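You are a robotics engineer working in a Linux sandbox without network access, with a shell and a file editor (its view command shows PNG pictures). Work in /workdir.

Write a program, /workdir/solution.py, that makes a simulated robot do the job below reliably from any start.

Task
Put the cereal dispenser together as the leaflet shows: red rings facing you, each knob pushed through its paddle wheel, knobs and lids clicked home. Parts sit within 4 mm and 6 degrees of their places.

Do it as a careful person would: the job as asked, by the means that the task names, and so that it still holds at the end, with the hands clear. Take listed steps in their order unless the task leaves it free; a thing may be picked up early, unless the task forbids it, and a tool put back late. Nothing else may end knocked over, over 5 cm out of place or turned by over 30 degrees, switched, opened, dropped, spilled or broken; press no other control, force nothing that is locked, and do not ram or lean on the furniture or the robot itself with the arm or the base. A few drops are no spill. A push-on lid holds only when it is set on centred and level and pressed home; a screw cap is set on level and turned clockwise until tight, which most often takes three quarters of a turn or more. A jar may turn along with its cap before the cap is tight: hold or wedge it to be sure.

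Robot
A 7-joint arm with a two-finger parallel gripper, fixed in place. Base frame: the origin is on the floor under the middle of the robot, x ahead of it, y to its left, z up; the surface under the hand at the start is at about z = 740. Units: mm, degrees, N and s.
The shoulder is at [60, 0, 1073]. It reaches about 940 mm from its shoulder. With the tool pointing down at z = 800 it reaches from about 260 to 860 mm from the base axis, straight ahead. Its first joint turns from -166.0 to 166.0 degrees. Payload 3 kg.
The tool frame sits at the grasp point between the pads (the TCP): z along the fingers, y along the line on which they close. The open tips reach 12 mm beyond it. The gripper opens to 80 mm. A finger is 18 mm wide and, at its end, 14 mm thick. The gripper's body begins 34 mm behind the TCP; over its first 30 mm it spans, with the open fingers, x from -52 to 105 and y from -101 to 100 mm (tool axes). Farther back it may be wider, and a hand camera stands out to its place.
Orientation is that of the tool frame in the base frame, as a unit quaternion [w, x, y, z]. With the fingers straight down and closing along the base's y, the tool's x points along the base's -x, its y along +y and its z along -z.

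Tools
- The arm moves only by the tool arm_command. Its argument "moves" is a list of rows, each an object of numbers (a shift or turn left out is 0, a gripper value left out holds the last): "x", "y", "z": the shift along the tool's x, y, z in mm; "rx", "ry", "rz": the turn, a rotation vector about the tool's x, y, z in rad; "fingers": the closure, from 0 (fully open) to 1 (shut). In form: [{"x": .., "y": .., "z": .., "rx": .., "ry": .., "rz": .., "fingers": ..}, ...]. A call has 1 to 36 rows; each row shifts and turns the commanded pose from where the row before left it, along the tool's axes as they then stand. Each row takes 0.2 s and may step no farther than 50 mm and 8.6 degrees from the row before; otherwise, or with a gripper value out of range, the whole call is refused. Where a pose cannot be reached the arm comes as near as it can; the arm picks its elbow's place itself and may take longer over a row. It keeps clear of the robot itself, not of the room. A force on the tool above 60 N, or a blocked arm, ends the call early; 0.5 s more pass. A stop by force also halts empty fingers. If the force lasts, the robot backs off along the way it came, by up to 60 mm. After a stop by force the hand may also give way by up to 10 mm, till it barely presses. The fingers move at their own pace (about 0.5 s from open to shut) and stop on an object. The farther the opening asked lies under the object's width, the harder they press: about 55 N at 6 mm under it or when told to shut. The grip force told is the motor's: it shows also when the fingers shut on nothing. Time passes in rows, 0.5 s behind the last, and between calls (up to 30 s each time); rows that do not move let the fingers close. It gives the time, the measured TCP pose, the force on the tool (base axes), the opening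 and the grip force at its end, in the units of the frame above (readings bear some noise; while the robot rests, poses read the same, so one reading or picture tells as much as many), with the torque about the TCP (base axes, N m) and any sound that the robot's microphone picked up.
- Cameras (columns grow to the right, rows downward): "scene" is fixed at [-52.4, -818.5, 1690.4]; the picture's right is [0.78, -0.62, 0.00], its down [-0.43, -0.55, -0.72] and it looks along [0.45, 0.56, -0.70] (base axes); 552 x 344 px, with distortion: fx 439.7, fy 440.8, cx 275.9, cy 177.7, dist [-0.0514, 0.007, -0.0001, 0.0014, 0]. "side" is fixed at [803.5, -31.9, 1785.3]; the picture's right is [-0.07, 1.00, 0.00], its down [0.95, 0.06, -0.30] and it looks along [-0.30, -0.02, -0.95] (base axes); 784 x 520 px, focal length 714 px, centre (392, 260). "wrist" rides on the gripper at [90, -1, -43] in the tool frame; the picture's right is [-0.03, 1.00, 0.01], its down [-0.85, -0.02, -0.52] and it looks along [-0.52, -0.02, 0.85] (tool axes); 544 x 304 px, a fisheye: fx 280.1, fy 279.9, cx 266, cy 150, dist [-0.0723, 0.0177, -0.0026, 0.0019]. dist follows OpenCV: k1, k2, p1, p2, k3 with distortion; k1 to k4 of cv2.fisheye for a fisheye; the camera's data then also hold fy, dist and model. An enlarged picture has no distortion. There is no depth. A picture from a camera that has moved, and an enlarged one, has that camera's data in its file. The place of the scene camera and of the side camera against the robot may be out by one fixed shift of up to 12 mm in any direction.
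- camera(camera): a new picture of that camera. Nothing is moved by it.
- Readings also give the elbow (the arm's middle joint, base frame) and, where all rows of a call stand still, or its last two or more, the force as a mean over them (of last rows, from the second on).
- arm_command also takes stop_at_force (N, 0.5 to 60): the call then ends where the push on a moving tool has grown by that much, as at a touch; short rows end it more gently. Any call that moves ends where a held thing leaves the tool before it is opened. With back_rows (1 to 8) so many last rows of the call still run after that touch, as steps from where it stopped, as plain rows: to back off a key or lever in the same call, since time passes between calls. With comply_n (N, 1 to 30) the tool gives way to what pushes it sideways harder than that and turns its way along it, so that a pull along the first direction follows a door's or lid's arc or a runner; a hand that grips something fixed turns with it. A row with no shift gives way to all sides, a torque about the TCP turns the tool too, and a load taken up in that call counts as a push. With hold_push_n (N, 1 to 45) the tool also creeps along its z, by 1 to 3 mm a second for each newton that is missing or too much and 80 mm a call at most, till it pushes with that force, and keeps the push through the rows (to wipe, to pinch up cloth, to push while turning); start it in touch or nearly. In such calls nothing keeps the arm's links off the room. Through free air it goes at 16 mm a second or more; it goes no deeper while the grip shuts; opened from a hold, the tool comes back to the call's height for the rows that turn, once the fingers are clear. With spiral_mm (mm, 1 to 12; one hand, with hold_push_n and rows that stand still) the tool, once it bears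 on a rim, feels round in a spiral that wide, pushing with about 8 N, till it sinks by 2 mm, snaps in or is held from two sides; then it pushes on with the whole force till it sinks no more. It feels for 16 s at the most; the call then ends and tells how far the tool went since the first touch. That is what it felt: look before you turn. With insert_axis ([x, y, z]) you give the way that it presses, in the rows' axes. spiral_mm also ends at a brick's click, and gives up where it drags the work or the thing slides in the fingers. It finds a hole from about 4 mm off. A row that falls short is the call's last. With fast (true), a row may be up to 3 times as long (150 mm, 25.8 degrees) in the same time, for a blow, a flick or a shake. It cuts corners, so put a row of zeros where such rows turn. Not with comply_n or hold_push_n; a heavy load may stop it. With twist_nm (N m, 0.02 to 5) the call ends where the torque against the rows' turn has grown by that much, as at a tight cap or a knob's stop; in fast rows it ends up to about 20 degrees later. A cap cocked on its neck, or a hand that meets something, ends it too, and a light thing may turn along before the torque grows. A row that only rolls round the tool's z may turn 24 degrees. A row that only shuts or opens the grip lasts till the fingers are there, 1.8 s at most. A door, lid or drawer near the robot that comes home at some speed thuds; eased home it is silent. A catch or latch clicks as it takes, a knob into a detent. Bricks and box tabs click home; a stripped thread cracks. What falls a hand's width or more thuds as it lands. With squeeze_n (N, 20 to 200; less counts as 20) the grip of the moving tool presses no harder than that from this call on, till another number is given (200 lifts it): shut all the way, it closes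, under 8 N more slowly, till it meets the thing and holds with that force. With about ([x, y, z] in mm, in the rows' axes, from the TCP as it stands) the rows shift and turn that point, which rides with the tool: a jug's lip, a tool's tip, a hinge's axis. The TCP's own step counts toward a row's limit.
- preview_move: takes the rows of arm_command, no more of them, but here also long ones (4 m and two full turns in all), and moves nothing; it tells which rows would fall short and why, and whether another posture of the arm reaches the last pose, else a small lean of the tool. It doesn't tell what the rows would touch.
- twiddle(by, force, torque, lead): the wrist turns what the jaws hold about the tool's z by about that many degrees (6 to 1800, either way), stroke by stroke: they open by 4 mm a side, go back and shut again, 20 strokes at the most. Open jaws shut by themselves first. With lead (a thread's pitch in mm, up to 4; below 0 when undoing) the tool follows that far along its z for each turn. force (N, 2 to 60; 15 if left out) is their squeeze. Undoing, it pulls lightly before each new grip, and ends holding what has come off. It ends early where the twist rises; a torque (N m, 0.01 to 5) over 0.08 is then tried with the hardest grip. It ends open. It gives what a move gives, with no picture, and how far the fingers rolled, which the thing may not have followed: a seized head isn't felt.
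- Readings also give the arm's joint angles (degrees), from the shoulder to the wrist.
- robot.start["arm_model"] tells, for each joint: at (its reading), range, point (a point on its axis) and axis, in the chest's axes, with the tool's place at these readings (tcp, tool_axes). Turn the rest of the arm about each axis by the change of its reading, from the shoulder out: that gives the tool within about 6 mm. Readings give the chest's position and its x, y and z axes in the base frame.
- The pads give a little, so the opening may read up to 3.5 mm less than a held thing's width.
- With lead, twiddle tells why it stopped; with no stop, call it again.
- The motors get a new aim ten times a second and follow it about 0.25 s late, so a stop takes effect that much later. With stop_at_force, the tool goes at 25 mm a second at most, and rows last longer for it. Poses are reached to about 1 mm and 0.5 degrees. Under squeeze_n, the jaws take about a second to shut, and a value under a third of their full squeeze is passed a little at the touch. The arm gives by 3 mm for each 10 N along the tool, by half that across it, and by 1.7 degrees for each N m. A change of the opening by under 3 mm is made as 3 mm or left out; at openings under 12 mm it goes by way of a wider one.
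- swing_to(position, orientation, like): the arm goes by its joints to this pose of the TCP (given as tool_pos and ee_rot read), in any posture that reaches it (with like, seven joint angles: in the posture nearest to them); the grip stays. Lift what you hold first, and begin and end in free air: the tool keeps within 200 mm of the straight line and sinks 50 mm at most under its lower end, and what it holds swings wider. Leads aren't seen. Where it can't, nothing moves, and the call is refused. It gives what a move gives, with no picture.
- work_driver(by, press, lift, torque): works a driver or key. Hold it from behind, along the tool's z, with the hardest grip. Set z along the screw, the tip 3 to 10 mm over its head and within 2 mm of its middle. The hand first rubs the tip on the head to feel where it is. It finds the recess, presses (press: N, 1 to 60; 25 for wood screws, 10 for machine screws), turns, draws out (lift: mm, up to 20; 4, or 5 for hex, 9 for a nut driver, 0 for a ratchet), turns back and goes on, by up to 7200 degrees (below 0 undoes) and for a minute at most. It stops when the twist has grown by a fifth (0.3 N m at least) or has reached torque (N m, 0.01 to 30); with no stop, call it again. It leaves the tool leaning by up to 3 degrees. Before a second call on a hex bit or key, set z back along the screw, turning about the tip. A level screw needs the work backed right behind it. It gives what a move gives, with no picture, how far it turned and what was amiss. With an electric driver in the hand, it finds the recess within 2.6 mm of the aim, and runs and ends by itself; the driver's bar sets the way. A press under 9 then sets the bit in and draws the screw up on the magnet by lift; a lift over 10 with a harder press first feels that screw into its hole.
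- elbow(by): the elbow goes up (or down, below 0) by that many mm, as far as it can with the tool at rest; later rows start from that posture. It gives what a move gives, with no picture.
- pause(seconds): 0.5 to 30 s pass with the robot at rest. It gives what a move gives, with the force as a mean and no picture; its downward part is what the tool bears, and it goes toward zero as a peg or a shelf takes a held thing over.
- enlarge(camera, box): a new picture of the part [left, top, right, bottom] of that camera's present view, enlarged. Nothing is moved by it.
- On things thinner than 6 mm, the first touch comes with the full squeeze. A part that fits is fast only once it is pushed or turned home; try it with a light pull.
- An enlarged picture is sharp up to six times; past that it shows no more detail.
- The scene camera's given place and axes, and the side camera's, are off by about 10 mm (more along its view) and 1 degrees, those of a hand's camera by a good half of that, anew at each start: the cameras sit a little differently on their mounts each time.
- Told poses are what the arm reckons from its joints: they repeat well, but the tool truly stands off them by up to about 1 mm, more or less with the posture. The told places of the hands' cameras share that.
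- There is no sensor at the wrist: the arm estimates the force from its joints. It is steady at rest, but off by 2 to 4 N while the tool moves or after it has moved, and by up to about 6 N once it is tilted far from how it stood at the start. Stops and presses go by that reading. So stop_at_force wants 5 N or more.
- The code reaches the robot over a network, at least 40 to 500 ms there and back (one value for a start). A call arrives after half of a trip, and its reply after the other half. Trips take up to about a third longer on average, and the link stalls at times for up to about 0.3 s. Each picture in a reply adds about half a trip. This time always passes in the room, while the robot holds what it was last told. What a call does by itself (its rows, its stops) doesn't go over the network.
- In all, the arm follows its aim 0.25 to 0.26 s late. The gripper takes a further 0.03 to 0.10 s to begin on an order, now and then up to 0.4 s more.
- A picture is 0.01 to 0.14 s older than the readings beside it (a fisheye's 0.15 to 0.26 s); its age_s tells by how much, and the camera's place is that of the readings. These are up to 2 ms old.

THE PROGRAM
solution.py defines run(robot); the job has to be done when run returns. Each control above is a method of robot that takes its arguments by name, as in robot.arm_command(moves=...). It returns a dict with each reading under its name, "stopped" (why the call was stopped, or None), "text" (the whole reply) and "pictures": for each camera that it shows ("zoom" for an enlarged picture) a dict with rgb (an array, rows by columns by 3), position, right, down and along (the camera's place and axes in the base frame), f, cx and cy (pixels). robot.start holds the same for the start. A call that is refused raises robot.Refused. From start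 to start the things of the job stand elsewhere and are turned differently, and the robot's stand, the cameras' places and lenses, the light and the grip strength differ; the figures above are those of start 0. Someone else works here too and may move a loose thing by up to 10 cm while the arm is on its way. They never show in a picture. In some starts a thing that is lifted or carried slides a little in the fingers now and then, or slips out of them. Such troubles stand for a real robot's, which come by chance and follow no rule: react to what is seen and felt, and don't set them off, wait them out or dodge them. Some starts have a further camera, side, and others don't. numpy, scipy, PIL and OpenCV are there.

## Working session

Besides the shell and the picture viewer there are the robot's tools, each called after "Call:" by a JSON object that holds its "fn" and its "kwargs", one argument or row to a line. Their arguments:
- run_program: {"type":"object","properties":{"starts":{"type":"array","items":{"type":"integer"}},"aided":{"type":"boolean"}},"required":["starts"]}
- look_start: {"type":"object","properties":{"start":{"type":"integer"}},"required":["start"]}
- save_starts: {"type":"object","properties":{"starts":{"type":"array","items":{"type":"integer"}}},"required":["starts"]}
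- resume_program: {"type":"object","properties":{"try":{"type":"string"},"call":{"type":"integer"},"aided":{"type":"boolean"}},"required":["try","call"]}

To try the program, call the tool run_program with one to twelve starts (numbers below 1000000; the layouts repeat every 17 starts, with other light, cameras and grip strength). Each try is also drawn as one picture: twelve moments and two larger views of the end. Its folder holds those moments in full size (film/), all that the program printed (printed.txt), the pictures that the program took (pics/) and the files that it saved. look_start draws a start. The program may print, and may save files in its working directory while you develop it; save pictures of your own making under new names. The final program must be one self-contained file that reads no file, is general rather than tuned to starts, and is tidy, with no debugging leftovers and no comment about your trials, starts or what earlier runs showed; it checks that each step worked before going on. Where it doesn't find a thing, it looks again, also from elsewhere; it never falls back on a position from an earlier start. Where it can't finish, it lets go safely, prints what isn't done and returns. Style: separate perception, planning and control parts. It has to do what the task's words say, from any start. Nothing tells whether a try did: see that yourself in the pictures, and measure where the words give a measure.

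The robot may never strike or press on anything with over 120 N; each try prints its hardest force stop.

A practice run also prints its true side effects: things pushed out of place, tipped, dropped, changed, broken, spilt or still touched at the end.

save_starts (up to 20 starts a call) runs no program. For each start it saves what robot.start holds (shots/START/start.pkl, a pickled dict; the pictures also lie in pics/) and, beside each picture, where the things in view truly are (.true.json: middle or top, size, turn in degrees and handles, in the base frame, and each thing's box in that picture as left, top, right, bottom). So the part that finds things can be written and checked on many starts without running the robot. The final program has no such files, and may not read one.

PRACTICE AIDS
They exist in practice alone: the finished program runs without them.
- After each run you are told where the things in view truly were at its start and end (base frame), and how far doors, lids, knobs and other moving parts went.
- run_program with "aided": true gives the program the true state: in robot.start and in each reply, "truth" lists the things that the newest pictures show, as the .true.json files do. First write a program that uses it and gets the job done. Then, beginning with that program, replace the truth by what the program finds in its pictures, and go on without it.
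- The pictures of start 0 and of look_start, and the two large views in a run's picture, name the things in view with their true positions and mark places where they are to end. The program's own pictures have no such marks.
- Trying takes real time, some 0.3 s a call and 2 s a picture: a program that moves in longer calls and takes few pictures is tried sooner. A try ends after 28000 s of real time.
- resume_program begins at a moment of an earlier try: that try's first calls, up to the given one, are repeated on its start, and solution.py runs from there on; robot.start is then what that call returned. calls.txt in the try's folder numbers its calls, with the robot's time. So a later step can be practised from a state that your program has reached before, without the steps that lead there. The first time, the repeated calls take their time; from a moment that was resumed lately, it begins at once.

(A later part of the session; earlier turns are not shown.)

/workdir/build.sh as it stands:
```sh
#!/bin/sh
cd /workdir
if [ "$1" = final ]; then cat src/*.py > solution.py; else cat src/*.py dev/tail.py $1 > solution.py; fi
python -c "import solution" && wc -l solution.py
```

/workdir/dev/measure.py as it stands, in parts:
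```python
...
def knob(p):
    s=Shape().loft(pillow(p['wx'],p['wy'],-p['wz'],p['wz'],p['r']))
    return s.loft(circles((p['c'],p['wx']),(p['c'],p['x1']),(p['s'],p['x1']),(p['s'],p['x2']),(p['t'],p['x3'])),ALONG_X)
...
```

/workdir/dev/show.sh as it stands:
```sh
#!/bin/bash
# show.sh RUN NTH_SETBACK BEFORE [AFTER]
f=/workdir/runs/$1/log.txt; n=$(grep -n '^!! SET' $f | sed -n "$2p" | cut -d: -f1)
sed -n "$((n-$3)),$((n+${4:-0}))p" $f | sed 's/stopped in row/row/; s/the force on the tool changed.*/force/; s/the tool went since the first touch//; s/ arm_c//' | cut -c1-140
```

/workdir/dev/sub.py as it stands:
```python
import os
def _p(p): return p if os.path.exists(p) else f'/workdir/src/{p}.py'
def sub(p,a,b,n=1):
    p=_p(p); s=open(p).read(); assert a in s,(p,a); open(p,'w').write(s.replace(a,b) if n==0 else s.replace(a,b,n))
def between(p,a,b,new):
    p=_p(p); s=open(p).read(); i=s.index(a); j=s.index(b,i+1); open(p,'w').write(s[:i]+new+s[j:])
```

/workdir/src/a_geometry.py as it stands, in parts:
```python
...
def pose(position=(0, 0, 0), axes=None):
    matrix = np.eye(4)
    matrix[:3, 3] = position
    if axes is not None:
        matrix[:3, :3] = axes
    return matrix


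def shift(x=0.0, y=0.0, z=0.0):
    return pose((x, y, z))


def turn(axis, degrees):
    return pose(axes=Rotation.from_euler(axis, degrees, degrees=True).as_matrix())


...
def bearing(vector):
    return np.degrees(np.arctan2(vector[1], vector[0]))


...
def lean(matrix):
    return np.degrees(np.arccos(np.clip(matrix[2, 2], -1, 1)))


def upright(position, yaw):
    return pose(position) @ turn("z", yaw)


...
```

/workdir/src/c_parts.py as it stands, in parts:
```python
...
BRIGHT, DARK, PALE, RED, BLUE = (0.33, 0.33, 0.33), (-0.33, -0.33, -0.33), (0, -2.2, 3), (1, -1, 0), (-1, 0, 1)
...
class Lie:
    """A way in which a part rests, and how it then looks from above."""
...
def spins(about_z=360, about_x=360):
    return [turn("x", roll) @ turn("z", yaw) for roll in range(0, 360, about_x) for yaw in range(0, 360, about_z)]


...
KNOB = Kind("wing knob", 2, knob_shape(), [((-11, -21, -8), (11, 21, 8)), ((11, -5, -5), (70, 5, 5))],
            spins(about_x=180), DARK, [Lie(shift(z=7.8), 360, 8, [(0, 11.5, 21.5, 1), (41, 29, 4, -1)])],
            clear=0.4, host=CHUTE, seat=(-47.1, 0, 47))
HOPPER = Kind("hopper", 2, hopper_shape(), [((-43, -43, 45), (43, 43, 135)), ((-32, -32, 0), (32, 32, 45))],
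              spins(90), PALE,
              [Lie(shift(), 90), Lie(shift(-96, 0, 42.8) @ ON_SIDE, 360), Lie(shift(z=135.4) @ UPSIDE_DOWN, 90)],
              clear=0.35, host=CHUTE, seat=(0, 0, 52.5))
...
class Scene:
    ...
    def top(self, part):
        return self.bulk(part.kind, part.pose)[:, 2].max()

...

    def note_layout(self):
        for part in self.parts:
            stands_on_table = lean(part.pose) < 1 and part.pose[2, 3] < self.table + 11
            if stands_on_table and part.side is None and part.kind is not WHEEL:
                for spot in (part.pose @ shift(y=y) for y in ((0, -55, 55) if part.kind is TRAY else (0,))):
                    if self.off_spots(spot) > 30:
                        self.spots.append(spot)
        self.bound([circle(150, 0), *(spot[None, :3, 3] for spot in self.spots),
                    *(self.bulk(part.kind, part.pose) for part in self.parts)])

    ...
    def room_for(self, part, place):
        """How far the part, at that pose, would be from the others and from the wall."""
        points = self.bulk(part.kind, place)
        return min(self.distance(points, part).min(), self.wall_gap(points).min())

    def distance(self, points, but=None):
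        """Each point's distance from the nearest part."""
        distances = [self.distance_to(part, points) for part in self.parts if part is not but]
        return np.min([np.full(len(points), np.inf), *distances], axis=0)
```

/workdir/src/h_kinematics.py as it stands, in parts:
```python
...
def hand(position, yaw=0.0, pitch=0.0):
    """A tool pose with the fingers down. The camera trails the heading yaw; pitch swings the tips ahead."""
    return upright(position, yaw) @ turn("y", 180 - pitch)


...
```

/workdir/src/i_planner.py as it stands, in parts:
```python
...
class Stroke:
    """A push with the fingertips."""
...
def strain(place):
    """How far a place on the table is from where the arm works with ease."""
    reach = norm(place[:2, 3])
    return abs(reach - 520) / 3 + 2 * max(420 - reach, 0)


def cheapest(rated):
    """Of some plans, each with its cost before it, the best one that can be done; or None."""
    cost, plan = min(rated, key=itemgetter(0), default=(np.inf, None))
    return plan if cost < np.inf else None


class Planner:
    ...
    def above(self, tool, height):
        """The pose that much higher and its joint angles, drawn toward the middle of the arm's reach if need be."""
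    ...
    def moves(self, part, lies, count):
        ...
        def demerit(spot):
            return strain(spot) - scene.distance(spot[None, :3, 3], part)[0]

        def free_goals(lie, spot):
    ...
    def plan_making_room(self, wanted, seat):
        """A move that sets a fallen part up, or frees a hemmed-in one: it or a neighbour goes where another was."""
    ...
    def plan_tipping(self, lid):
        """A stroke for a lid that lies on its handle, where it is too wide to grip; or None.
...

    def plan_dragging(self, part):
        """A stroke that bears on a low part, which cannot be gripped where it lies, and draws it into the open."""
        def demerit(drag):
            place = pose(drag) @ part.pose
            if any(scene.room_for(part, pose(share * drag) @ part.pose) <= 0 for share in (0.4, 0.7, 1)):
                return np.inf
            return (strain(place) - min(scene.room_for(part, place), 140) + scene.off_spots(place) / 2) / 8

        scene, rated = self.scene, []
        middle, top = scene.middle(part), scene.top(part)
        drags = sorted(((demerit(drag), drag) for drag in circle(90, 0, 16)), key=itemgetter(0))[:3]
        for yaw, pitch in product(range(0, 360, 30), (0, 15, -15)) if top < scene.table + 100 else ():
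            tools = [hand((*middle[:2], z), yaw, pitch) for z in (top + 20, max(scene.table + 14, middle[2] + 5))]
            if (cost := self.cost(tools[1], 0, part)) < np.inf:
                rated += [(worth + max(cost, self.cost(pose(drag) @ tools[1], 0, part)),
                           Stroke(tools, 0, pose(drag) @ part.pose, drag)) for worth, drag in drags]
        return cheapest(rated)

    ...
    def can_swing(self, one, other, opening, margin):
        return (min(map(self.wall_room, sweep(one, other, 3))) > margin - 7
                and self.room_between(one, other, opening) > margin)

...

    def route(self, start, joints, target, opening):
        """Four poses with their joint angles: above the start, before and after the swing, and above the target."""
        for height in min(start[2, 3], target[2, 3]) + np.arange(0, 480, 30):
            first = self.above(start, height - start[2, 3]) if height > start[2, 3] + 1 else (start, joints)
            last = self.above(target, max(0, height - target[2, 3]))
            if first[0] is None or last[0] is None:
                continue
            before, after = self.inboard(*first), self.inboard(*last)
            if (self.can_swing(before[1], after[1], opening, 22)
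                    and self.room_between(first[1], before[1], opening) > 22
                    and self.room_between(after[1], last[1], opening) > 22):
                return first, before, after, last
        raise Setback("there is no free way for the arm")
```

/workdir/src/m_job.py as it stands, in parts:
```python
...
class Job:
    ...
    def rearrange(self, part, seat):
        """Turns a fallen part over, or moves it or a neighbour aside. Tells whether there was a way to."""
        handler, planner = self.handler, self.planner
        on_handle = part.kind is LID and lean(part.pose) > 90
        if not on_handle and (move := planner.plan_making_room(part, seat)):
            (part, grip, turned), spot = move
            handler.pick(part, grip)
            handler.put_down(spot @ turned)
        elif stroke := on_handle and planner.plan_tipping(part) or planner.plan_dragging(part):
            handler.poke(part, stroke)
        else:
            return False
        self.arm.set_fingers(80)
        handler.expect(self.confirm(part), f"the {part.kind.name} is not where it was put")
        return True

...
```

View /tmp/m.png

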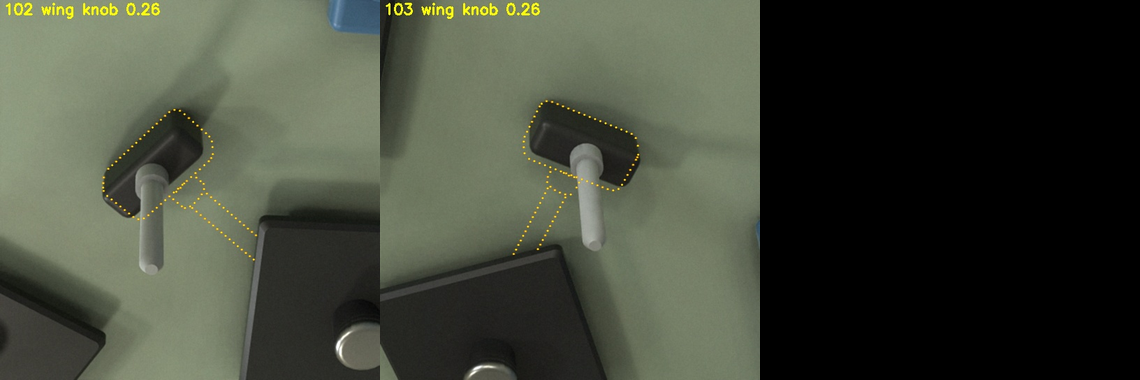

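```bash
cd /workdir && cat src/f_search.py
```

```text
CELL = 3.0  # the size of a pixel in a plan of the table


def slopes_of(image, signed):
    """An image's slopes as complex numbers; unsigned ones have their angle doubled, so that opposites agree."""
    slopes = (cv2.Sobel(image, -1, 1, 0) + 1j * cv2.Sobel(image, -1, 0, 1)) / 8
    return slopes if signed else slopes ** 2 / (np.abs(slopes) + 1e-9)


def channels(numbers):
    return np.dstack([numbers.real, numbers.imag]).astype(np.float32)


def plan_edges(views, kind, grid):
    """The directions of the edges in the kind's tint that the views agree on, over a level grid of points."""
    total, weights = 0, 1e-9
    for picture, camera in views:
        points = carry(inv(camera), grid)
        slopes = slopes_of(picture.tones(picture.project(points), 0.7) @ (kind.tint or BRIGHT), kind.tint)
        steepness = np.abs(unit(grid - camera[:3, 3])[..., 2])
        weight = cv2.erode(picture.shows(points).astype(np.uint8), np.ones((3, 3))) * steepness ** 6
        total = total + weight * slopes / np.hypot(np.abs(slopes), 0.04)
        weights = weights + weight
    return channels(total / weights)


def plan_template(kind, lie, scale, yaw):
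    """The directions of the edges in the plan of a part that lies that way."""
    half = int(scale * max(np.hypot(middle + x, y) for middle, x, y, _ in lie.plan) / CELL) + 4
    image = np.zeros((2 * half + 1,) * 2)
    for middle, half_x, half_y, sign in lie.plan:
        corners = carry(turn("z", yaw) @ shift(middle), oblong(half_x, half_y, 0))[:, :2] * scale / CELL + half
        image += sign * cv2.fillConvexPoly(np.zeros_like(image), np.rint(corners * 16).astype(np.int32), 1, shift=4)
    slopes = slopes_of(cv2.GaussianBlur(image, (0, 0), 0.6 + half / 40), kind.tint)
    return channels(slopes / np.abs(slopes).sum())


def plan_matches(views, kind, lie, scene, count):
    """The poses on the table at which the lie's plan matches the views best, each with its score."""
    xs, ys = np.arange(120, 1080, CELL), np.arange(-660, 840, CELL)
    grid = np.stack(np.meshgrid(xs, ys, scene.table + scene.scale * lie.plan_height), -1)[:, :, 0]
    edges = plan_edges(views, kind, grid)
    yaws = np.arange(0, lie.symmetry, 6.0)
    templates = [plan_template(kind, lie, scene.scale, yaw) for yaw in yaws]
    scores = np.array([sum(cv2.filter2D(edges[..., axis], -1, template[..., axis], borderType=cv2.BORDER_CONSTANT)
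                           for axis in (0, 1)) for template in templates])
    best, matches = scores.max(0) * scene.may_hold(kind, grid), []
    for _ in range(count):
        row, column = np.unravel_index(best.argmax(), best.shape)
        matches.append((best[row, column], scene.laid(lie, grid[row, column], yaws[scores[:, row, column].argmax()])))
        cv2.circle(best, (int(column), int(row)), 7, -1, -1)
    return matches


def outline_contrast(picture, shape, place, offsets, grain):
    """How clear the edges under a shape's outline are, for each shift of its pose in the camera's frame."""
    points, directions = shape.outline(inv(place)[:3, 3], 3 * grain)
    points, along = carry(place, points), unit(directions @ place[:3, :3].T)
    moved = points + offsets[:, None]
    blur = np.ceil(0.3 * grain * picture.focal / norm(place[:3, 3]))

    def contrast(way):
        one, other = (picture.tones(picture.project(moved + side * way), blur) for side in (grain, -grain))
        return np.sum((one - other) ** 2, axis=-1)

    across = contrast(unit(np.cross(points, along)))
    return np.mean(picture.shows(moved) * across / (across + 4 * contrast(along) + 0.004), axis=1)


def outline_matches(views, kind, lies, scene, spot):
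    """The poses about a spot, in these lies, at which the kind's outline matches the views, the best first."""
    grain = np.ptp(kind.bulk, axis=0).max() / 22
    offsets = 1.5 * grain * np.array(list(product(range(-8, 9), range(-8, 9), [0])))
    views = sorted(views, key=lambda view: -unit(carry(inv(view[1]), spot))[2])[:3]
    rated = []
    for lie in lies:
        for yaw in range(0, lie.symmetry, 10):
            place = scene.laid(lie, spot, yaw)
            scores = sum(outline_contrast(picture, kind.shape, scene.sized(inv(camera) @ place),
                                          offsets @ camera[:3, :3], grain) for picture, camera in views)
            rated.append((scores.max(), scene.laid(lie, spot + offsets[scores.argmax()], yaw)))
    return [place for _, place in sorted(rated, key=itemgetter(0), reverse=True)]


def guesses(views, kind, scene, fallen):
    """Rough poses of things that may be parts of that kind, as laid out or also fallen, each with a weight."""
    lies = kind.lies if fallen else kind.lies[:1]
    if not lies[0].plan:
        tiles = np.array(list(product(range(250, 1100, 140), range(-600, 850, 140), [scene.table + 70])))
        for spot in tiles[(scene.overhang(tiles) < 200) & (scene.wall_gap(tiles) > -30)]:
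            yield 1.0, outline_matches(views, kind, lies, scene, spot)[0]
        return
    for lie in lies:
        for score, place in plan_matches(views, kind, lie, scene, 5 if lies[1:] else 8):
            middle = scene.middle(Part(kind, place))
            yield score, outline_matches(views, kind, lies, scene, middle)[0] if fallen else place


def table_end(views, middle):
    """A frame on the table's left end, with y pointing off the table: the clearest long line left of the middle."""
    offsets, rated = np.arange(330, 900, CELL), []
    for yaw in np.arange(-30, 30.1, 0.75):
        grid = carry(upright(middle, yaw), np.stack(np.meshgrid(np.linspace(-260, 200, 40), offsets, 0), -1)[:, :, 0])
        scores = 0
        for picture, camera in views:
            points = carry(inv(camera), grid)
            tones, shown = picture.tones(picture.project(points), 0.7), picture.shows(points)
            steps = (tones[4:] - tones[:-4]) * (shown[4:] & shown[:-4])[..., None]
            scores = scores + norm(np.median(steps, axis=1), axis=1)
        rated.append((scores.max(), upright(middle, yaw) @ shift(y=offsets[2 + scores.argmax()])))
    return max(rated, key=itemgetter(0))[1]
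```

```bash
cd /workdir && cat > /tmp/e.py <<'EOF'
exec(open('/workdir/dev/sub.py').read())
sub('c_parts','''            spins(about_x=180), DARK, [Lie(shift(z=7.8), 360, 8, [(0, 11.5, 21.5, 1), (41, 29, 4, -1)])],
''','''            spins(about_x=180), DARK,
            [Lie(shift(z=7.8), 360, 8, [(0, 11.5, 21.5, 1), (41, 29, 4, -1)]),
             Lie(shift(z=21.9) @ turn("y", 16) @ turn("x", 90), 360, 22, [(0, 14, 8.5, 1)], steady=False),
             Lie(shift(z=10.75) @ turn("y", -90), 180, 11, [(0, 8.5, 21.5, 1)], steady=False)],
''')
sub('i_planner','''    def plan_dragging(self, part):
''','''    def plan_toppling(self, knob):
        """A stroke that lays a knob flat, which stands on its wing, toward the side with more room; or None."""
        scene, rated = self.scene, []
        for side, yaw in product((1, -1), range(0, 360, 90)):
            floor = upright((*knob.pose[:2, 3], scene.table), bearing(side * knob.pose[:3, 2]))
            tools = [floor @ hand((x, 0, scene.top(knob) - scene.table - 5), yaw) for x in (-30, 18)]
            outcome = floor @ shift(8, 0, 8) @ turn("y", 90) @ inv(floor) @ knob.pose
            cost = max(self.cost(tool, 0, knob) for tool in tools) - min(scene.room_for(knob, outcome), 60) / 4
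            rated.append((cost + strain(outcome) / 8, Stroke(tools, 0, outcome)))
        return cheapest(rated)

    def plan_dragging(self, part):
''')
sub('m_job','''        if not on_handle and (move := planner.plan_making_room(part, seat)):
''','''        on_wing = part.kind is KNOB and abs(lean(part.pose) - 90) < 25
        stroke = planner.plan_tipping(part) if on_handle else planner.plan_toppling(part) if on_wing else None
        if not (stroke or on_handle) and (move := planner.plan_making_room(part, seat)):
''')
sub('m_job','''        elif stroke := on_handle and planner.plan_tipping(part) or planner.plan_dragging(part):
''','''        elif stroke := stroke or planner.plan_dragging(part):
''')
EOF
python3 /tmp/e.py; awk 'length>120' src/*.py; python3 dev/resume.py 059_start181 70 && ./build.sh /tmp/x.py; sed -n 335,339p runs/059_start181/calls.txt
```

```text
2082 solution.py
335 516.0 s swing_to
336 517.1 s arm_command
337 518.3 s arm_command
338 519.2 s arm_command
339 520.5 s arm_command
```

Call:
{"fn": "resume_program", "kwargs": {
  "try": "059_start181",
  "call": 338
}}

```text
start 181: the program ran to its end; ended at 932 s after 247 calls; force stops 0; side effects: none; picture: runs/060_start181/film.png
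truly, at the start (base frame, mm): dispenser stand middle [654.0, -87.0, 791.0], turned -86.0 degrees; crumb tray middle [463.0, -18.0, 742.0], turned -104.0 degrees; chute middle [443.0, 167.0, 763.0], turned -98.0 degrees; paddle wheel middle [601.0, 260.0, 763.0], turned 66.0 degrees; clear hopper middle [777.0, 115.0, 801.0], turned 108.0 degrees; chute middle [504.0, 295.0, 763.0], turned -111.0 degrees; paddle wheel middle [568.0, 187.0, 763.0], turned 66.0 degrees; clear hopper middle [713.0, 281.0, 801.0], turned -100.0 degrees; wing knob middle [410.0, -167.0, 741.0], turned -64.0 degrees; square lid middle [626.0, -339.0, 750.0], turned 95.0 degrees; wing knob middle [494.0, -295.0, 741.0], turned -96.0 degrees; square lid middle [468.0, -388.0, 750.0], turned 155.0 degrees; wheel rest middle [585.0, 224.0, 739.0], turned -114.0 degrees
truly, at the end (base frame, mm): dispenser stand middle [654.0, -87.0, 791.0], turned -86.0 degrees; crumb tray middle [644.0, -86.0, 758.0], turned -86.0 degrees; chute middle [661.0, -143.0, 859.0], turned -86.0 degrees; paddle wheel middle [654.0, -30.0, 876.0], turned 94.0 degrees; clear hopper middle [661.0, -143.0, 950.0], turned 94.0 degrees; chute middle [653.0, -30.0, 859.0], turned -86.0 degrees; paddle wheel middle [662.0, -143.0, 876.0], turned -86.0 degrees; clear hopper middle [652.0, -31.0, 950.0], turned -176.0 degrees; wing knob middle [634.0, -32.0, 876.0], turned -86.0 degrees; square lid middle [661.0, -143.0, 1028.0], turned 94.0 degrees; wing knob middle [643.0, -144.0, 876.0], turned 94.0 degrees; square lid middle [652.0, -31.0, 1028.0], turned -86.0 degrees
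The dispenser is put together.
```

```bash
cd /workdir && grep -n "id wing\|poke\|rearrange" runs/060_start181/log.txt | cut -c1-150 | head -24
```

```text
27:   id wing knob False lie 1 lean 0 floor 1
41:   id wing knob True lie 2 lean 0 floor -1
43:  71 t637 rearrange/poke arm_c  [437.5, -275.3, 1010.7] F [2.1, 1.2, -1.0] w 79.9  
46:  76 t642 rearrange/poke arm_c  [557.1, -298.9, 894.5] F [-0.1, 1.6, 0.1] w 0.0  
47:  77 t644 poke/creep arm_c stop8 [556.7, -298.5, 850.6] F [0.5, 2.3, 1.4] w 0.0  
48:  78 t648 rearrange/poke arm_c stop18 [556.8, -298.6, 811.2] F [0.6, 1.9, 2.2] w 0.0  
49:  79 t653 rearrange/poke arm_c stop18 [517.3, -269.8, 810.7] F [1.3, 1.8, -0.3] w 0.0  
50:  80 t654 poke/back_off arm_c  [517.7, -270.0, 850.7] F [1.5, 2.8, -0.1] w 0.0  
51:  81 t655 fetch/rearrange arm_c  [517.8, -270.1, 850.7] F [1.5, 2.6, 0.0] w 79.9  
55:   id wing knob True lie 0 lean 0 floor 0
```

```bash
cd /workdir && ./build.sh; cat runs/0[3-9]*/printed.txt | grep "^Setback" | sort | uniq -c | sort -rn | head -32; grep -l "tray slipped" runs/*/printed.txt
```

```text
2073 solution.py
     19 Setback: the chute is not where it was.
     15 Setback: the crumb tray is not where it was.
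     14 Setback: the hopper cannot be reached.
     14 Setback: the arm was stopped on its way.
     11 Setback: the lid slipped out of the fingers.
     11 Setback: the hopper is not where it was.
      9 Setback: the wing knob slipped out of the fingers.
      7 Setback: the fingers missed the lid.
      7 Setback: the crumb tray slipped out of the fingers.
      7 Setback: the crumb tray cannot be reached.
      6 Setback: the hopper slipped out of the fingers.
      6 Setback: the chute slipped out of the fingers.
      6 Setback: not found: hopper.
      5 Setback: the wing knob is not where it was.
      5 Setback: the paddle wheel slipped out of the fingers.
      5 Setback: the lid is not where it was.
      4 Setback: not found: paddle wheel.
      2 Setback: the paddle wheel is not in its place.
      2 Setback: the paddle wheel does not go into its seat.
      2 Setback: the lid does not click home.
      2 Setback: the lid cannot be reached.
      2 Setback: not found: wing knob.
      2 Setback: not found: lid.
      1 Setback: the stand slipped out of the fingers.
      1 Setback: the stand is not where it was.
      1 Setback: the paddle wheel is not where it was.
      1 Setback: the lid is not where it was put.
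      1 Setback: the knob does not click home.
      1 Setback: the hopper is not in its place.
      1 Setback: the fingers missed the wing knob.
      1 Setback: the fingers missed the hopper.
      1 Setback: the fingers missed the crumb tray.
runs/052_start139/printed.txt
runs/055_start145/printed.txt
runs/056_start161/printed.txt
```

Call:
{"fn": "run_program", "kwargs": {
  "starts": [190,191,192,193,195,196,197,198,199,200]
}}

```text
start 190: the program ran to its end; ended at 758 s after 510 calls; force stops 0; side effects: none; picture: runs/061_start190/film.png
truly, at the start (base frame, mm): dispenser stand middle [745.0, -11.0, 800.0], turned 76.0 degrees; crumb tray middle [574.0, 90.0, 751.0], turned -83.0 degrees; chute middle [508.0, 280.0, 773.0], turned -85.0 degrees; paddle wheel middle [680.0, 363.0, 773.0], turned 103.0 degrees; clear hopper middle [884.0, 381.0, 810.0], turned 92.0 degrees; chute middle [587.0, 455.0, 773.0], turned -113.0 degrees; paddle wheel middle [698.0, 284.0, 773.0], turned 103.0 degrees; clear hopper middle [754.0, 470.0, 810.0], turned 110.0 degrees; wing knob middle [540.0, -87.0, 750.0], turned -105.0 degrees; square lid middle [718.0, -282.0, 759.0], turned 37.0 degrees; wing knob middle [554.0, -172.0, 750.0], turned -109.0 degrees; square lid middle [448.0, -233.0, 759.0], turned 172.0 degrees; wheel rest middle [689.0, 324.0, 749.0], turned -77.0 degrees
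truly, at the end (base frame, mm): dispenser stand middle [744.0, -11.0, 800.0], turned -104.0 degrees; crumb tray middle [734.0, -9.0, 768.0], turned -104.0 degrees; chute middle [734.0, -66.0, 869.0], turned -104.0 degrees; paddle wheel middle [762.0, 44.0, 885.0], turned 77.0 degrees; clear hopper middle [761.0, 44.0, 960.0], turned -12.0 degrees; chute middle [761.0, 44.0, 869.0], turned -103.0 degrees; paddle wheel middle [735.0, -66.0, 885.0], turned 76.0 degrees; clear hopper middle [734.0, -66.0, 960.0], turned -14.0 degrees; wing knob middle [743.0, 48.0, 886.0], turned -103.0 degrees; square lid middle [761.0, 44.0, 1037.0], turned 78.0 degrees; wing knob middle [716.0, -61.0, 886.0], turned -104.0 degrees; square lid middle [734.0, -66.0, 1037.0], turned -104.0 degrees
The dispenser is put together.

start 191: the program ran to its end; ended at 1053 s after 680 calls; force stops 0; side effects: none; picture: runs/061_start191/film.png
truly, at the start (base frame, mm): dispenser stand middle [694.0, 72.0, 804.0], turned -75.0 degrees; crumb tray middle [513.0, 31.0, 757.0], turned -62.0 degrees; chute middle [426.0, 266.0, 778.0], turned -79.0 degrees; paddle wheel middle [567.0, 344.0, 778.0], turned 82.0 degrees; clear hopper middle [834.0, 345.0, 814.0], turned 40.0 degrees; chute middle [560.0, 453.0, 778.0], turned -36.0 degrees; paddle wheel middle [561.0, 267.0, 778.0], turned 82.0 degrees; clear hopper middle [697.0, 453.0, 814.0], turned -154.0 degrees; wing knob middle [489.0, -129.0, 756.0], turned -72.0 degrees; square lid middle [759.0, -235.0, 765.0], turned -62.0 degrees; wing knob middle [545.0, -262.0, 756.0], turned -95.0 degrees; square lid middle [602.0, -171.0, 765.0], turned -105.0 degrees
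truly, at the end (base frame, mm): dispenser stand middle [696.0, 73.0, 804.0], turned -75.0 degrees; crumb tray middle [686.0, 69.0, 773.0], turned -75.0 degrees; chute middle [712.0, 20.0, 871.0], turned -76.0 degrees; paddle wheel middle [686.0, 127.0, 887.0], turned 104.0 degrees; clear hopper middle [686.0, 128.0, 959.0], turned 14.0 degrees; chute middle [685.0, 127.0, 871.0], turned -76.0 degrees; paddle wheel middle [713.0, 20.0, 887.0], turned -76.0 degrees; clear hopper middle [713.0, 21.0, 959.0], turned -166.0 degrees; wing knob middle [668.0, 123.0, 887.0], turned -76.0 degrees; square lid middle [713.0, 21.0, 1034.0], turned 14.0 degrees; wing knob middle [695.0, 16.0, 887.0], turned -76.0 degrees; square lid middle [686.0, 128.0, 1034.0], turned -75.0 degrees
Setback: the chute is not where it was.
Setback: the paddle wheel slipped out of the fingers.
The dispenser is put together.

start 192: the program ran to its end; ended at 1119 s after 718 calls; force stops 0; side effects: none; picture: runs/061_start192/film.png
truly, at the start (base frame, mm): dispenser stand middle [624.0, 183.0, 798.0], turned -90.0 degrees; crumb tray middle [369.0, 113.0, 747.0], turned -76.0 degrees; chute middle [304.0, 290.0, 769.0], turned -50.0 degrees; paddle wheel middle [408.0, 449.0, 769.0], turned 81.0 degrees; clear hopper middle [525.0, 412.0, 809.0], turned -94.0 degrees; chute middle [274.0, 451.0, 769.0], turned -58.0 degrees; paddle wheel middle [395.0, 366.0, 769.0], turned 81.0 degrees; clear hopper middle [648.0, 411.0, 809.0], turned 4.0 degrees; wing knob middle [374.0, -68.0, 746.0], turned -106.0 degrees; square lid middle [662.0, -55.0, 756.0], turned -162.0 degrees; wing knob middle [468.0, -211.0, 746.0], turned -79.0 degrees; square lid middle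 [623.0, -204.0, 756.0], turned -174.0 degrees
truly, at the end (base frame, mm): dispenser stand middle [624.0, 183.0, 798.0], turned -90.0 degrees; crumb tray middle [613.0, 183.0, 764.0], turned -90.0 degrees; chute middle [627.0, 125.0, 869.0], turned -90.0 degrees; paddle wheel middle [628.0, 243.0, 887.0], turned 89.0 degrees; clear hopper middle [627.0, 125.0, 964.0], turned -90.0 degrees; chute middle [627.0, 243.0, 869.0], turned -91.0 degrees; paddle wheel middle [628.0, 125.0, 886.0], turned 90.0 degrees; clear hopper middle [626.0, 242.0, 964.0], turned -91.0 degrees; wing knob middle [608.0, 125.0, 887.0], turned -90.0 degrees; square lid middle [627.0, 125.0, 1045.0], turned -90.0 degrees; wing knob middle [608.0, 243.0, 887.0], turned -91.0 degrees; square lid middle [626.0, 242.0, 1045.0], turned -91.0 degrees
Setback: the chute is not where it was.
Setback: the paddle wheel slipped out of the fingers.
Setback: the lid slipped out of the fingers.
The dispenser is put together.

start 193: the program ran to its end; ended at 942 s after 483 calls; force stops 0; side effects: none; picture: runs/061_start193/film.png
truly, at the start (base frame, mm): dispenser stand middle [701.0, -6.0, 788.0], turned -99.0 degrees; crumb tray middle [521.0, 13.0, 743.0], turned -72.0 degrees; chute middle [498.0, 170.0, 763.0], turned -74.0 degrees; paddle wheel middle [600.0, 409.0, 763.0], turned 102.0 degrees; clear hopper middle [866.0, 278.0, 798.0], turned -139.0 degrees; chute middle [484.0, 317.0, 763.0], turned -91.0 degrees; paddle wheel middle [609.0, 334.0, 763.0], turned 99.0 degrees; clear hopper middle [698.0, 351.0, 798.0], turned 102.0 degrees; wing knob middle [466.0, -126.0, 742.0], turned -79.0 degrees; square lid middle [702.0, -242.0, 750.0], turned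 125.0 degrees; wing knob middle [459.0, -241.0, 742.0], turned -67.0 degrees; square lid middle [592.0, -194.0, 750.0], turned 167.0 degrees
truly, at the end (base frame, mm): dispenser stand middle [702.0, -6.0, 788.0], turned -99.0 degrees; crumb tray middle [693.0, -4.0, 758.0], turned -99.0 degrees; chute middle [697.0, -59.0, 852.0], turned -99.0 degrees; paddle wheel middle [712.0, 45.0, 867.0], turned 81.0 degrees; clear hopper middle [713.0, 45.0, 936.0], turned 171.0 degrees; chute middle [713.0, 45.0, 852.0], turned -99.0 degrees; paddle wheel middle [697.0, -59.0, 867.0], turned 81.0 degrees; clear hopper middle [696.0, -58.0, 936.0], turned 81.0 degrees; wing knob middle [696.0, 48.0, 868.0], turned -99.0 degrees; square lid middle [696.0, -58.0, 1008.0], turned 171.0 degrees; wing knob middle [680.0, -56.0, 868.0], turned -99.0 degrees; square lid middle [713.0, 45.0, 1008.0], turned 170.0 degrees
The dispenser is put together.

start 195: the program ran to its end; ended at 1451 s after 825 calls; force stops 0; side effects: cd knob0 on the floor; picture: runs/061_start195/film.png
truly, at the start (base frame, mm): dispenser stand middle [564.0, 233.0, 793.0], turned -81.0 degrees; crumb tray middle [381.0, 252.0, 741.0], turned -86.0 degrees; chute middle [273.0, 449.0, 764.0], turned -77.0 degrees; paddle wheel middle [395.0, 522.0, 764.0], turned 97.0 degrees; clear hopper middle [759.0, 535.0, 804.0], turned -175.0 degrees; chute middle [336.0, 637.0, 764.0], turned -81.0 degrees; paddle wheel middle [405.0, 437.0, 764.0], turned 97.0 degrees; clear hopper middle [526.0, 621.0, 804.0], turned -4.0 degrees; wing knob middle [403.0, 80.0, 740.0], turned -41.0 degrees; square lid middle [670.0, 3.0, 750.0], turned 98.0 degrees; wing knob middle [477.0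, 11.0, 740.0], turned -63.0 degrees; square lid middle [532.0, -50.0, 750.0], turned -133.0 degrees
truly, at the end (base frame, mm): dispenser stand middle [570.0, 234.0, 793.0], turned -81.0 degrees; crumb tray middle [559.0, 232.0, 759.0], turned -81.0 degrees; chute middle [582.0, 175.0, 865.0], turned -81.0 degrees; paddle wheel middle [581.0, 175.0, 883.0], turned 99.0 degrees; clear hopper middle [759.0, 535.0, 804.0], turned -175.0 degrees; chute middle [564.0, 294.0, 865.0], turned -80.0 degrees; paddle wheel middle [565.0, 294.0, 883.0], turned 100.0 degrees; clear hopper middle [526.0, 621.0, 804.0], turned -4.0 degrees; wing knob middle [183.0, 609.0, 0.0], turned 29.0 degrees; square lid middle [670.0, 3.0, 750.0], turned 98.0 degrees; wing knob middle [545.0, 290.0, 883.0], turned -80.0 degrees; square lid middle [532.0, -50.0, 750.0], turned -133.0 degrees
Setback: the wing knob is not where it was.
Setback: the wing knob slipped out of the fingers.
Setback: not found: wing knob.
Setback: not found: wing knob.
Not done: wing knob (right), hopper (right), hopper (left), lid (left), lid (right).

start 196: the program ran to its end; ended at 883 s after 589 calls; force stops 0; side effects: none; picture: runs/061_start196/film.png
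truly, at the start (base frame, mm): dispenser stand middle [550.0, 95.0, 803.0], turned -78.0 degrees; crumb tray middle [375.0, 49.0, 758.0], turned -78.0 degrees; chute middle [339.0, 262.0, 777.0], turned -64.0 degrees; paddle wheel middle [433.0, 368.0, 778.0], turned 101.0 degrees; clear hopper middle [623.0, 310.0, 813.0], turned 162.0 degrees; chute middle [322.0, 428.0, 777.0], turned -83.0 degrees; paddle wheel middle [447.0, 295.0, 778.0], turned 101.0 degrees; clear hopper middle [552.0, 431.0, 813.0], turned 84.0 degrees; wing knob middle [414.0, -93.0, 757.0], turned -87.0 degrees; square lid middle [551.0, -104.0, 765.0], turned -21.0 degrees; wing knob middle [373.0, -164.0, 757.0], turned -82.0 degrees; square lid middle [442.0, -251.0, 765.0], turned 54.0 degrees; wheel rest middle [440.0, 331.0, 756.0], turned -79.0 degrees
truly, at the end (base frame, mm): dispenser stand middle [551.0, 95.0, 803.0], turned -78.0 degrees; crumb tray middle [541.0, 93.0, 773.0], turned 102.0 degrees; chute middle [564.0, 44.0, 866.0], turned -78.0 degrees; paddle wheel middle [542.0, 146.0, 882.0], turned 102.0 degrees; clear hopper middle [541.0, 146.0, 951.0], turned 102.0 degrees; chute middle [542.0, 146.0, 866.0], turned -78.0 degrees; paddle wheel middle [565.0, 45.0, 882.0], turned -78.0 degrees; clear hopper middle [564.0, 44.0, 951.0], turned 11.0 degrees; wing knob middle [525.0, 142.0, 882.0], turned -78.0 degrees; square lid middle [564.0, 44.0, 1023.0], turned 11.0 degrees; wing knob middle [547.0, 41.0, 882.0], turned -78.0 degrees; square lid middle [541.0, 146.0, 1023.0], turned 102.0 degrees
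Setback: the chute is not where it was.
The dispenser is put together.

start 197: the program ran to its end; ended at 757 s after 482 calls; force stops 0; side effects: none; picture: runs/061_start197/film.png
truly, at the start (base frame, mm): dispenser stand middle [672.0, 229.0, 803.0], turned -121.0 degrees; crumb tray middle [440.0, 263.0, 753.0], turned -64.0 degrees; chute middle [497.0, 478.0, 774.0], turned -92.0 degrees; paddle wheel middle [565.0, 563.0, 774.0], turned 136.0 degrees; clear hopper middle [436.0, 633.0, 813.0], turned -60.0 degrees; chute middle [364.0, 477.0, 774.0], turned -76.0 degrees; paddle wheel middle [624.0, 505.0, 774.0], turned -44.0 degrees; clear hopper middle [737.0, 494.0, 813.0], turned 84.0 degrees; wing knob middle [479.0, 70.0, 752.0], turned -94.0 degrees; square lid middle [746.0, -14.0, 761.0], turned -18.0 degrees; wing knob middle [582.0, -26.0, 752.0], turned -100.0 degrees; square lid middle [509.0, -116.0, 761.0], turned 160.0 degrees; thumb nut middle [555.0, -227.0, 752.0], turned -96.0 degrees; axle keeper middle [521.0, -335.0, 760.0], turned -32.0 degrees; thumb nut middle [624.0, -244.0, 752.0], turned -66.0 degrees; long roller middle [708.0, -249.0, 771.0], turned 88.0 degrees
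truly, at the end (base frame, mm): dispenser stand middle [672.0, 229.0, 803.0], turned -121.0 degrees; crumb tray middle [663.0, 236.0, 769.0], turned -121.0 degrees; chute middle [704.0, 277.0, 872.0], turned -121.0 degrees; paddle wheel middle [645.0, 177.0, 890.0], turned 59.0 degrees; clear hopper middle [644.0, 177.0, 966.0], turned -121.0 degrees; chute middle [645.0, 178.0, 872.0], turned -121.0 degrees; paddle wheel middle [704.0, 277.0, 890.0], turned -121.0 degrees; clear hopper middle [704.0, 278.0, 966.0], turned -31.0 degrees; wing knob middle [688.0, 287.0, 890.0], turned -121.0 degrees; square lid middle [644.0, 177.0, 1045.0], turned 58.0 degrees; wing knob middle [629.0, 188.0, 890.0], turned -121.0 degrees; square lid middle [704.0, 278.0, 1045.0], turned -121.0 degrees
The dispenser is put together.

start 198: the program ran to its end; ended at 959 s after 509 calls; force stops 0; side effects: none; picture: runs/061_start198/film.png
truly, at the start (base frame, mm): dispenser stand middle [654.0, -87.0, 791.0], turned -86.0 degrees; crumb tray middle [463.0, -18.0, 742.0], turned -104.0 degrees; chute middle [443.0, 167.0, 763.0], turned -98.0 degrees; paddle wheel middle [601.0, 260.0, 763.0], turned 66.0 degrees; clear hopper middle [777.0, 115.0, 801.0], turned 108.0 degrees; chute middle [504.0, 295.0, 763.0], turned -111.0 degrees; paddle wheel middle [568.0, 187.0, 763.0], turned 66.0 degrees; clear hopper middle [713.0, 281.0, 801.0], turned -100.0 degrees; wing knob middle [410.0, -167.0, 741.0], turned -64.0 degrees; square lid middle [626.0, -339.0, 750.0], turned 95.0 degrees; wing knob middle [494.0, -295.0, 741.0], turned -96.0 degrees; square lid middle [468.0, -388.0, 750.0], turned 155.0 degrees
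truly, at the end (base frame, mm): dispenser stand middle [656.0, -87.0, 791.0], turned -86.0 degrees; crumb tray middle [646.0, -89.0, 758.0], turned -86.0 degrees; chute middle [664.0, -143.0, 859.0], turned -86.0 degrees; paddle wheel middle [656.0, -31.0, 876.0], turned 94.0 degrees; clear hopper middle [664.0, -144.0, 950.0], turned 94.0 degrees; chute middle [655.0, -31.0, 859.0], turned -86.0 degrees; paddle wheel middle [665.0, -143.0, 876.0], turned -86.0 degrees; clear hopper middle [655.0, -31.0, 950.0], turned -176.0 degrees; wing knob middle [637.0, -32.0, 876.0], turned -86.0 degrees; square lid middle [664.0, -144.0, 1028.0], turned 95.0 degrees; wing knob middle [646.0, -145.0, 876.0], turned -86.0 degrees; square lid middle [655.0, -31.0, 1028.0], turned -86.0 degrees
The dispenser is put together.

start 199: the program ran to its end; ended at 867 s after 530 calls; force stops 0; side effects: none; picture: runs/061_start199/film.png
truly, at the start (base frame, mm): dispenser stand middle [665.0, 16.0, 806.0], turned -83.0 degrees; crumb tray middle [488.0, 37.0, 759.0], turned -77.0 degrees; chute middle [409.0, 233.0, 779.0], turned -78.0 degrees; paddle wheel middle [515.0, 359.0, 779.0], turned -87.0 degrees; clear hopper middle [780.0, 222.0, 815.0], turned 30.0 degrees; chute middle [387.0, 397.0, 779.0], turned -97.0 degrees; paddle wheel middle [515.0, 282.0, 779.0], turned 89.0 degrees; clear hopper middle [695.0, 367.0, 815.0], turned 156.0 degrees; wing knob middle [446.0, -146.0, 758.0], turned -89.0 degrees; square lid middle [614.0, -189.0, 766.0], turned 47.0 degrees; wing knob middle [428.0, -233.0, 758.0], turned -102.0 degrees; square lid middle [422.0, -346.0, 766.0], turned 171.0 degrees
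truly, at the end (base frame, mm): dispenser stand middle [665.0, 16.0, 806.0], turned -83.0 degrees; crumb tray middle [655.0, 16.0, 774.0], turned -83.0 degrees; chute middle [674.0, -38.0, 871.0], turned -83.0 degrees; paddle wheel middle [675.0, -38.0, 887.0], turned 97.0 degrees; clear hopper middle [675.0, -37.0, 959.0], turned 7.0 degrees; chute middle [660.0, 70.0, 871.0], turned -83.0 degrees; paddle wheel middle [661.0, 70.0, 887.0], turned -83.0 degrees; clear hopper middle [660.0, 69.0, 959.0], turned 7.0 degrees; wing knob middle [643.0, 68.0, 888.0], turned -83.0 degrees; square lid middle [660.0, 69.0, 1034.0], turned 97.0 degrees; wing knob middle [657.0, -40.0, 888.0], turned -83.0 degrees; square lid middle [675.0, -37.0, 1034.0], turned -83.0 degrees
Setback: the hopper is not where it was.
The dispenser is put together.

start 200: the program ran to its end; ended at 921 s after 607 calls; force stops 0; side effects: none; picture: runs/061_start200/film.png
truly, at the start (base frame, mm): dispenser stand middle [594.0, 79.0, 796.0], turned -95.0 degrees; crumb tray middle [415.0, 160.0, 746.0], turned -106.0 degrees; chute middle [381.0, 323.0, 768.0], turned -76.0 degrees; paddle wheel middle [546.0, 411.0, 768.0], turned 59.0 degrees; clear hopper middle [695.0, 354.0, 806.0], turned -107.0 degrees; chute middle [429.0, 454.0, 768.0], turned -70.0 degrees; paddle wheel middle [505.0, 342.0, 768.0], turned 59.0 degrees; clear hopper middle [695.0, 492.0, 806.0], turned -22.0 degrees; wing knob middle [428.0, -49.0, 745.0], turned -55.0 degrees; square lid middle [616.0, -175.0, 755.0], turned -155.0 degrees; wing knob middle [405.0, -146.0, 745.0], turned -82.0 degrees; square lid middle [420.0, -243.0, 755.0], turned 22.0 degrees; wheel rest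 middle [526.0, 376.0, 744.0], turned -121.0 degrees
truly, at the end (base frame, mm): dispenser stand middle [595.0, 79.0, 796.0], turned -95.0 degrees; crumb tray middle [584.0, 82.0, 763.0], turned -96.0 degrees; chute middle [592.0, 23.0, 864.0], turned -96.0 degrees; paddle wheel middle [604.0, 136.0, 881.0], turned 85.0 degrees; clear hopper middle [592.0, 23.0, 956.0], turned 175.0 degrees; chute middle [603.0, 136.0, 864.0], turned -95.0 degrees; paddle wheel middle [593.0, 23.0, 881.0], turned 84.0 degrees; clear hopper middle [604.0, 136.0, 956.0], turned -95.0 degrees; wing knob middle [574.0, 25.0, 881.0], turned -96.0 degrees; square lid middle [592.0, 23.0, 1033.0], turned -95.0 degrees; wing knob middle [585.0, 138.0, 881.0], turned -95.0 degrees; square lid middle [604.0, 136.0, 1033.0], turned 84.0 degrees
Setback: the hopper slipped out of the fingers.
Setback: the hopper is not where it was.
The dispenser is put together.
```

```bash
cd /workdir && cp -r src old/src_061; dev/show.sh 061_start195 2 34 0 | grep -v "pick  \[\|creep"; grep -h "^wall" runs/061_start195/log.txt; echo; for f in runs/05[25-9]*/log.txt runs/061*/log.txt; do grep -B1 "slipped out" $f | grep -v "^!!\|^--" | sed 's/ F \[.*//; s/^ *[0-9]* t[0-9]*//' | tr '\n' ';' | sed "s|^.|${f:5:12} &|"; grep -q "slipped out" $f && echo; done | cut -c1-170
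```

```text
  403 t689 travel/swing swing  [405.9, 82.9, 891.2] F [0.4, 1.3, 1.7] w 79.7  
  404 t692 hover/travel stop12 [405.5, 83.2, 831.2] F [-1.3, -0.7, 2.0] w 79.7  
    o88 wing knob sup 0.81 [-0.5  0.2  1.4  0.   0.  -0.1] at [382.2  56.4 741.9] 49.1
    o89 wing knob sup 0.87 [ 0.  -0.2 -0.1  0.   0.  -0. ] at [382.3  56.3 741.8] 49.1
  412 t703 rearrange/pick stop8 [405.5, 82.3, 747.5] F [-1.1, 0.0, 1.7] w 19.7  
  414 t706 pick/back_off  [405.0, 82.4, 792.0] F [-1.8, 0.4, 1.7] w 6.9  
  415 t707 hover/travel  [404.8, 82.4, 881.4] F [-0.6, 1.2, 0.4] w 6.9  
  416 t710 travel/swing swing  [301.0, 468.7, 882.7] F [-1.2, -0.1, 0.0] w 6.9  
  417 t714 hover/travel stop12 [301.6, 468.9, 807.0] F [0.1, 0.6, 0.4] w 6.9  
    o90 wing knob* sup 0.77 [ 0.3 -0.  -0.1  0.1  0.2 -0.1] at [272.3 449.  801.9] 34.1
    o91 wing knob* sup 0.77 [ 0.3 -0.1 -0.1  0.1  0.4 -0.1] at [272.3 449.  802. ] 34.1
  422 t721 rearrange/put_down stop8 [301.5, 469.1, 747.1] F [0.2, 0.4, 1.3] w 6.9  row 12: force
  423 t722 put_down/release  [301.4, 469.1, 747.1] F [0.2, 1.2, 0.7] w 19.7  
  424 t724 put_down/back_off  [301.0, 468.2, 786.6] F [-1.1, 1.2, -0.2] w 19.7  
  425 t725 fetch/rearrange  [301.0, 468.5, 786.9] F [-1.1, 1.1, -0.2] w 79.9  
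  426 t727 travel/swing swing  [182.0, 442.9, 1030.7] F [-0.9, -0.3, 1.2] w 79.9  
  429 t732 travel/swing swing  [265.0, 355.5, 1030.9] F [-1.3, 1.5, 0.0] w 79.9  
    o93 wing knob sup 0.70 [-0. -0.  0.  0.  0. -0.] at [272.3 449.7 741.7] 33.8
   id wing knob True lie 0 lean 0 floor 1
  433 t740 travel/swing swing  [273.7, 450.9, 832.2] F [-0.5, -1.1, 1.4] w 79.9  
    o94 wing knob sup 0.68 [ 0.6 -0.   0.5  0.   0.   0. ] at [272.7 450.  742.2] 33.8
    o95 wing knob sup 0.68 [ 0.   0.1 -0.2  0.   0.   0. ] at [272.7 450.1 741.9] 33.8
  441 t751 fetch/pick stop8 [274.9, 451.0, 747.8] F [-1.5, 1.1, 0.5] w 55.0  
  443 t754 pick/back_off  [274.6, 450.9, 792.5] F [-0.2, -0.5, -0.1] w 44.0  
  444 t757 bring/travel  [274.5, 451.0, 942.0] F [-2.3, 0.8, 1.6] w 0.0  heard: thud | row 5: the held thing left the tool; the commanded po
!! SETBACK travel/check_hold the wing knob slipped out of the fingers
wall 12.8 robot 646

052_start139  pick/back_off arm_c  [548.4, -13.3, 807.2]; travel/swing swing  [779.6, -122.2, 1094.0];
052_start142  pick/back_off arm_c  [591.7, 330.3, 809.7];
055_start145  fit_tray/creep arm_c stop8 [406.1, -31.4, 876.9];
055_start147  pick/back_off arm_c  [503.1, 295.6, 828.8];
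055_start148  travel/swing swing  [503.6, -310.4, 948.6];
056_start159  travel/swing swing  [436.6, -249.9, 855.1]; travel/swing swing  [572.3, -146.2, 910.6];
056_start161  travel/swing swing  [413.6, 100.6, 904.1]; travel/swing swing  [413.9, 100.5, 903.9]; travel/swing swing  [375.5, 307.6, 897.0]; travel/swing swing  [413.6,
056_start163  bring/travel arm_c  [457.3, 596.2, 998.3];
057_start167  pick/back_off arm_c  [467.7, 294.8, 830.4]; pick/back_off arm_c  [562.5, -156.3, 797.1];
057_start168  pick/back_off arm_c  [516.5, 122.7, 895.9]; travel/swing swing  [419.6, 288.1, 935.2];
058_start173  pick/back_off arm_c  [513.7, -80.6, 803.9];
058_start174  travel/swing swing  [659.1, -64.6, 1078.3]; bring/travel arm_c  [759.5, -235.6, 987.3];
058_start175  bring/travel arm_c  [371.5, -64.3, 886.8];
058_start179  pick/back_off arm_c  [550.4, -104.0, 823.1];
059_start181  travel/swing swing  [507.7, -273.8, 943.7];
059_start184  travel/swing swing  [546.8, 329.0, 880.1];
059_start185  pick/back_off arm_c  [451.4, 413.6, 842.3]; pick/back_off arm_c  [451.9, 414.1, 842.5]; bring/travel arm_c  [332.6, 322.8, 1024.7];
059_start187  bring/travel arm_c  [365.2, -229.1, 921.7];
059_start188  travel/swing swing  [594.6, 205.9, 932.9];
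061_start191  pick/back_off arm_c  [566.3, 344.3, 843.1];
061_start192  bring/travel arm_c  [388.1, 452.1, 910.3]; bring/travel arm_c  [661.9, -55.4, 1054.2];
061_start195  bring/travel arm_c  [274.5, 451.0, 942.0];
061_start200  pick/back_off arm_c  [681.2, 312.6, 900.8];
```

```bash
cd /workdir && cat > /tmp/e.py <<'EOF'
exec(open('/workdir/dev/sub.py').read())
sub('c_parts','''    def note_layout(self):
''','''    def depth(self, place):
        """How far a place lies behind the foremost spot, which is close to the table's front edge."""
        return max(((place - spot)[:3, 3] @ self.wall[:3, 0] for spot in self.spots), default=np.inf)

    def note_layout(self):
''')
sub('i_planner','''            return strain(spot) - scene.distance(spot[None, :3, 3], part)[0]
''','''            room = scene.distance(spot[None, :3, 3], part)[0]
            return strain(spot) - min(room, 140) - 1.5 * min(scene.depth(spot), 150)
''')
sub('i_planner','''    def route(self, start, joints, target, opening):
''','''    def climb(self, tool, joints, height, opening):
        """The pose that much higher and its joint angles. If there is room, a load goes in from the table's edge."""
        inward = np.clip(170 - self.scene.depth(tool), 0, height) * self.scene.wall[:3, 0]
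        for share in (1, 0.5) if self.scene.held and norm(inward) > 10 else ():
            raised, posture = self.above(pose(share * inward) @ tool, height)
            if raised is not None and self.can_swing(joints, posture, opening, 22):
                return raised, posture
        return self.above(tool, height)

    def route(self, start, joints, target, opening):
''')
sub('i_planner','''            first = self.above(start, height - start[2, 3]) if height > start[2, 3] + 1 else (start, joints)
''','''            rise = height - start[2, 3]
            first = self.climb(start, joints, rise, opening) if rise > 1 else (start, joints)
''')
EOF
python3 /tmp/e.py; awk 'length>120' src/*.py; ./build.sh
```

```text
2088 solution.py
```

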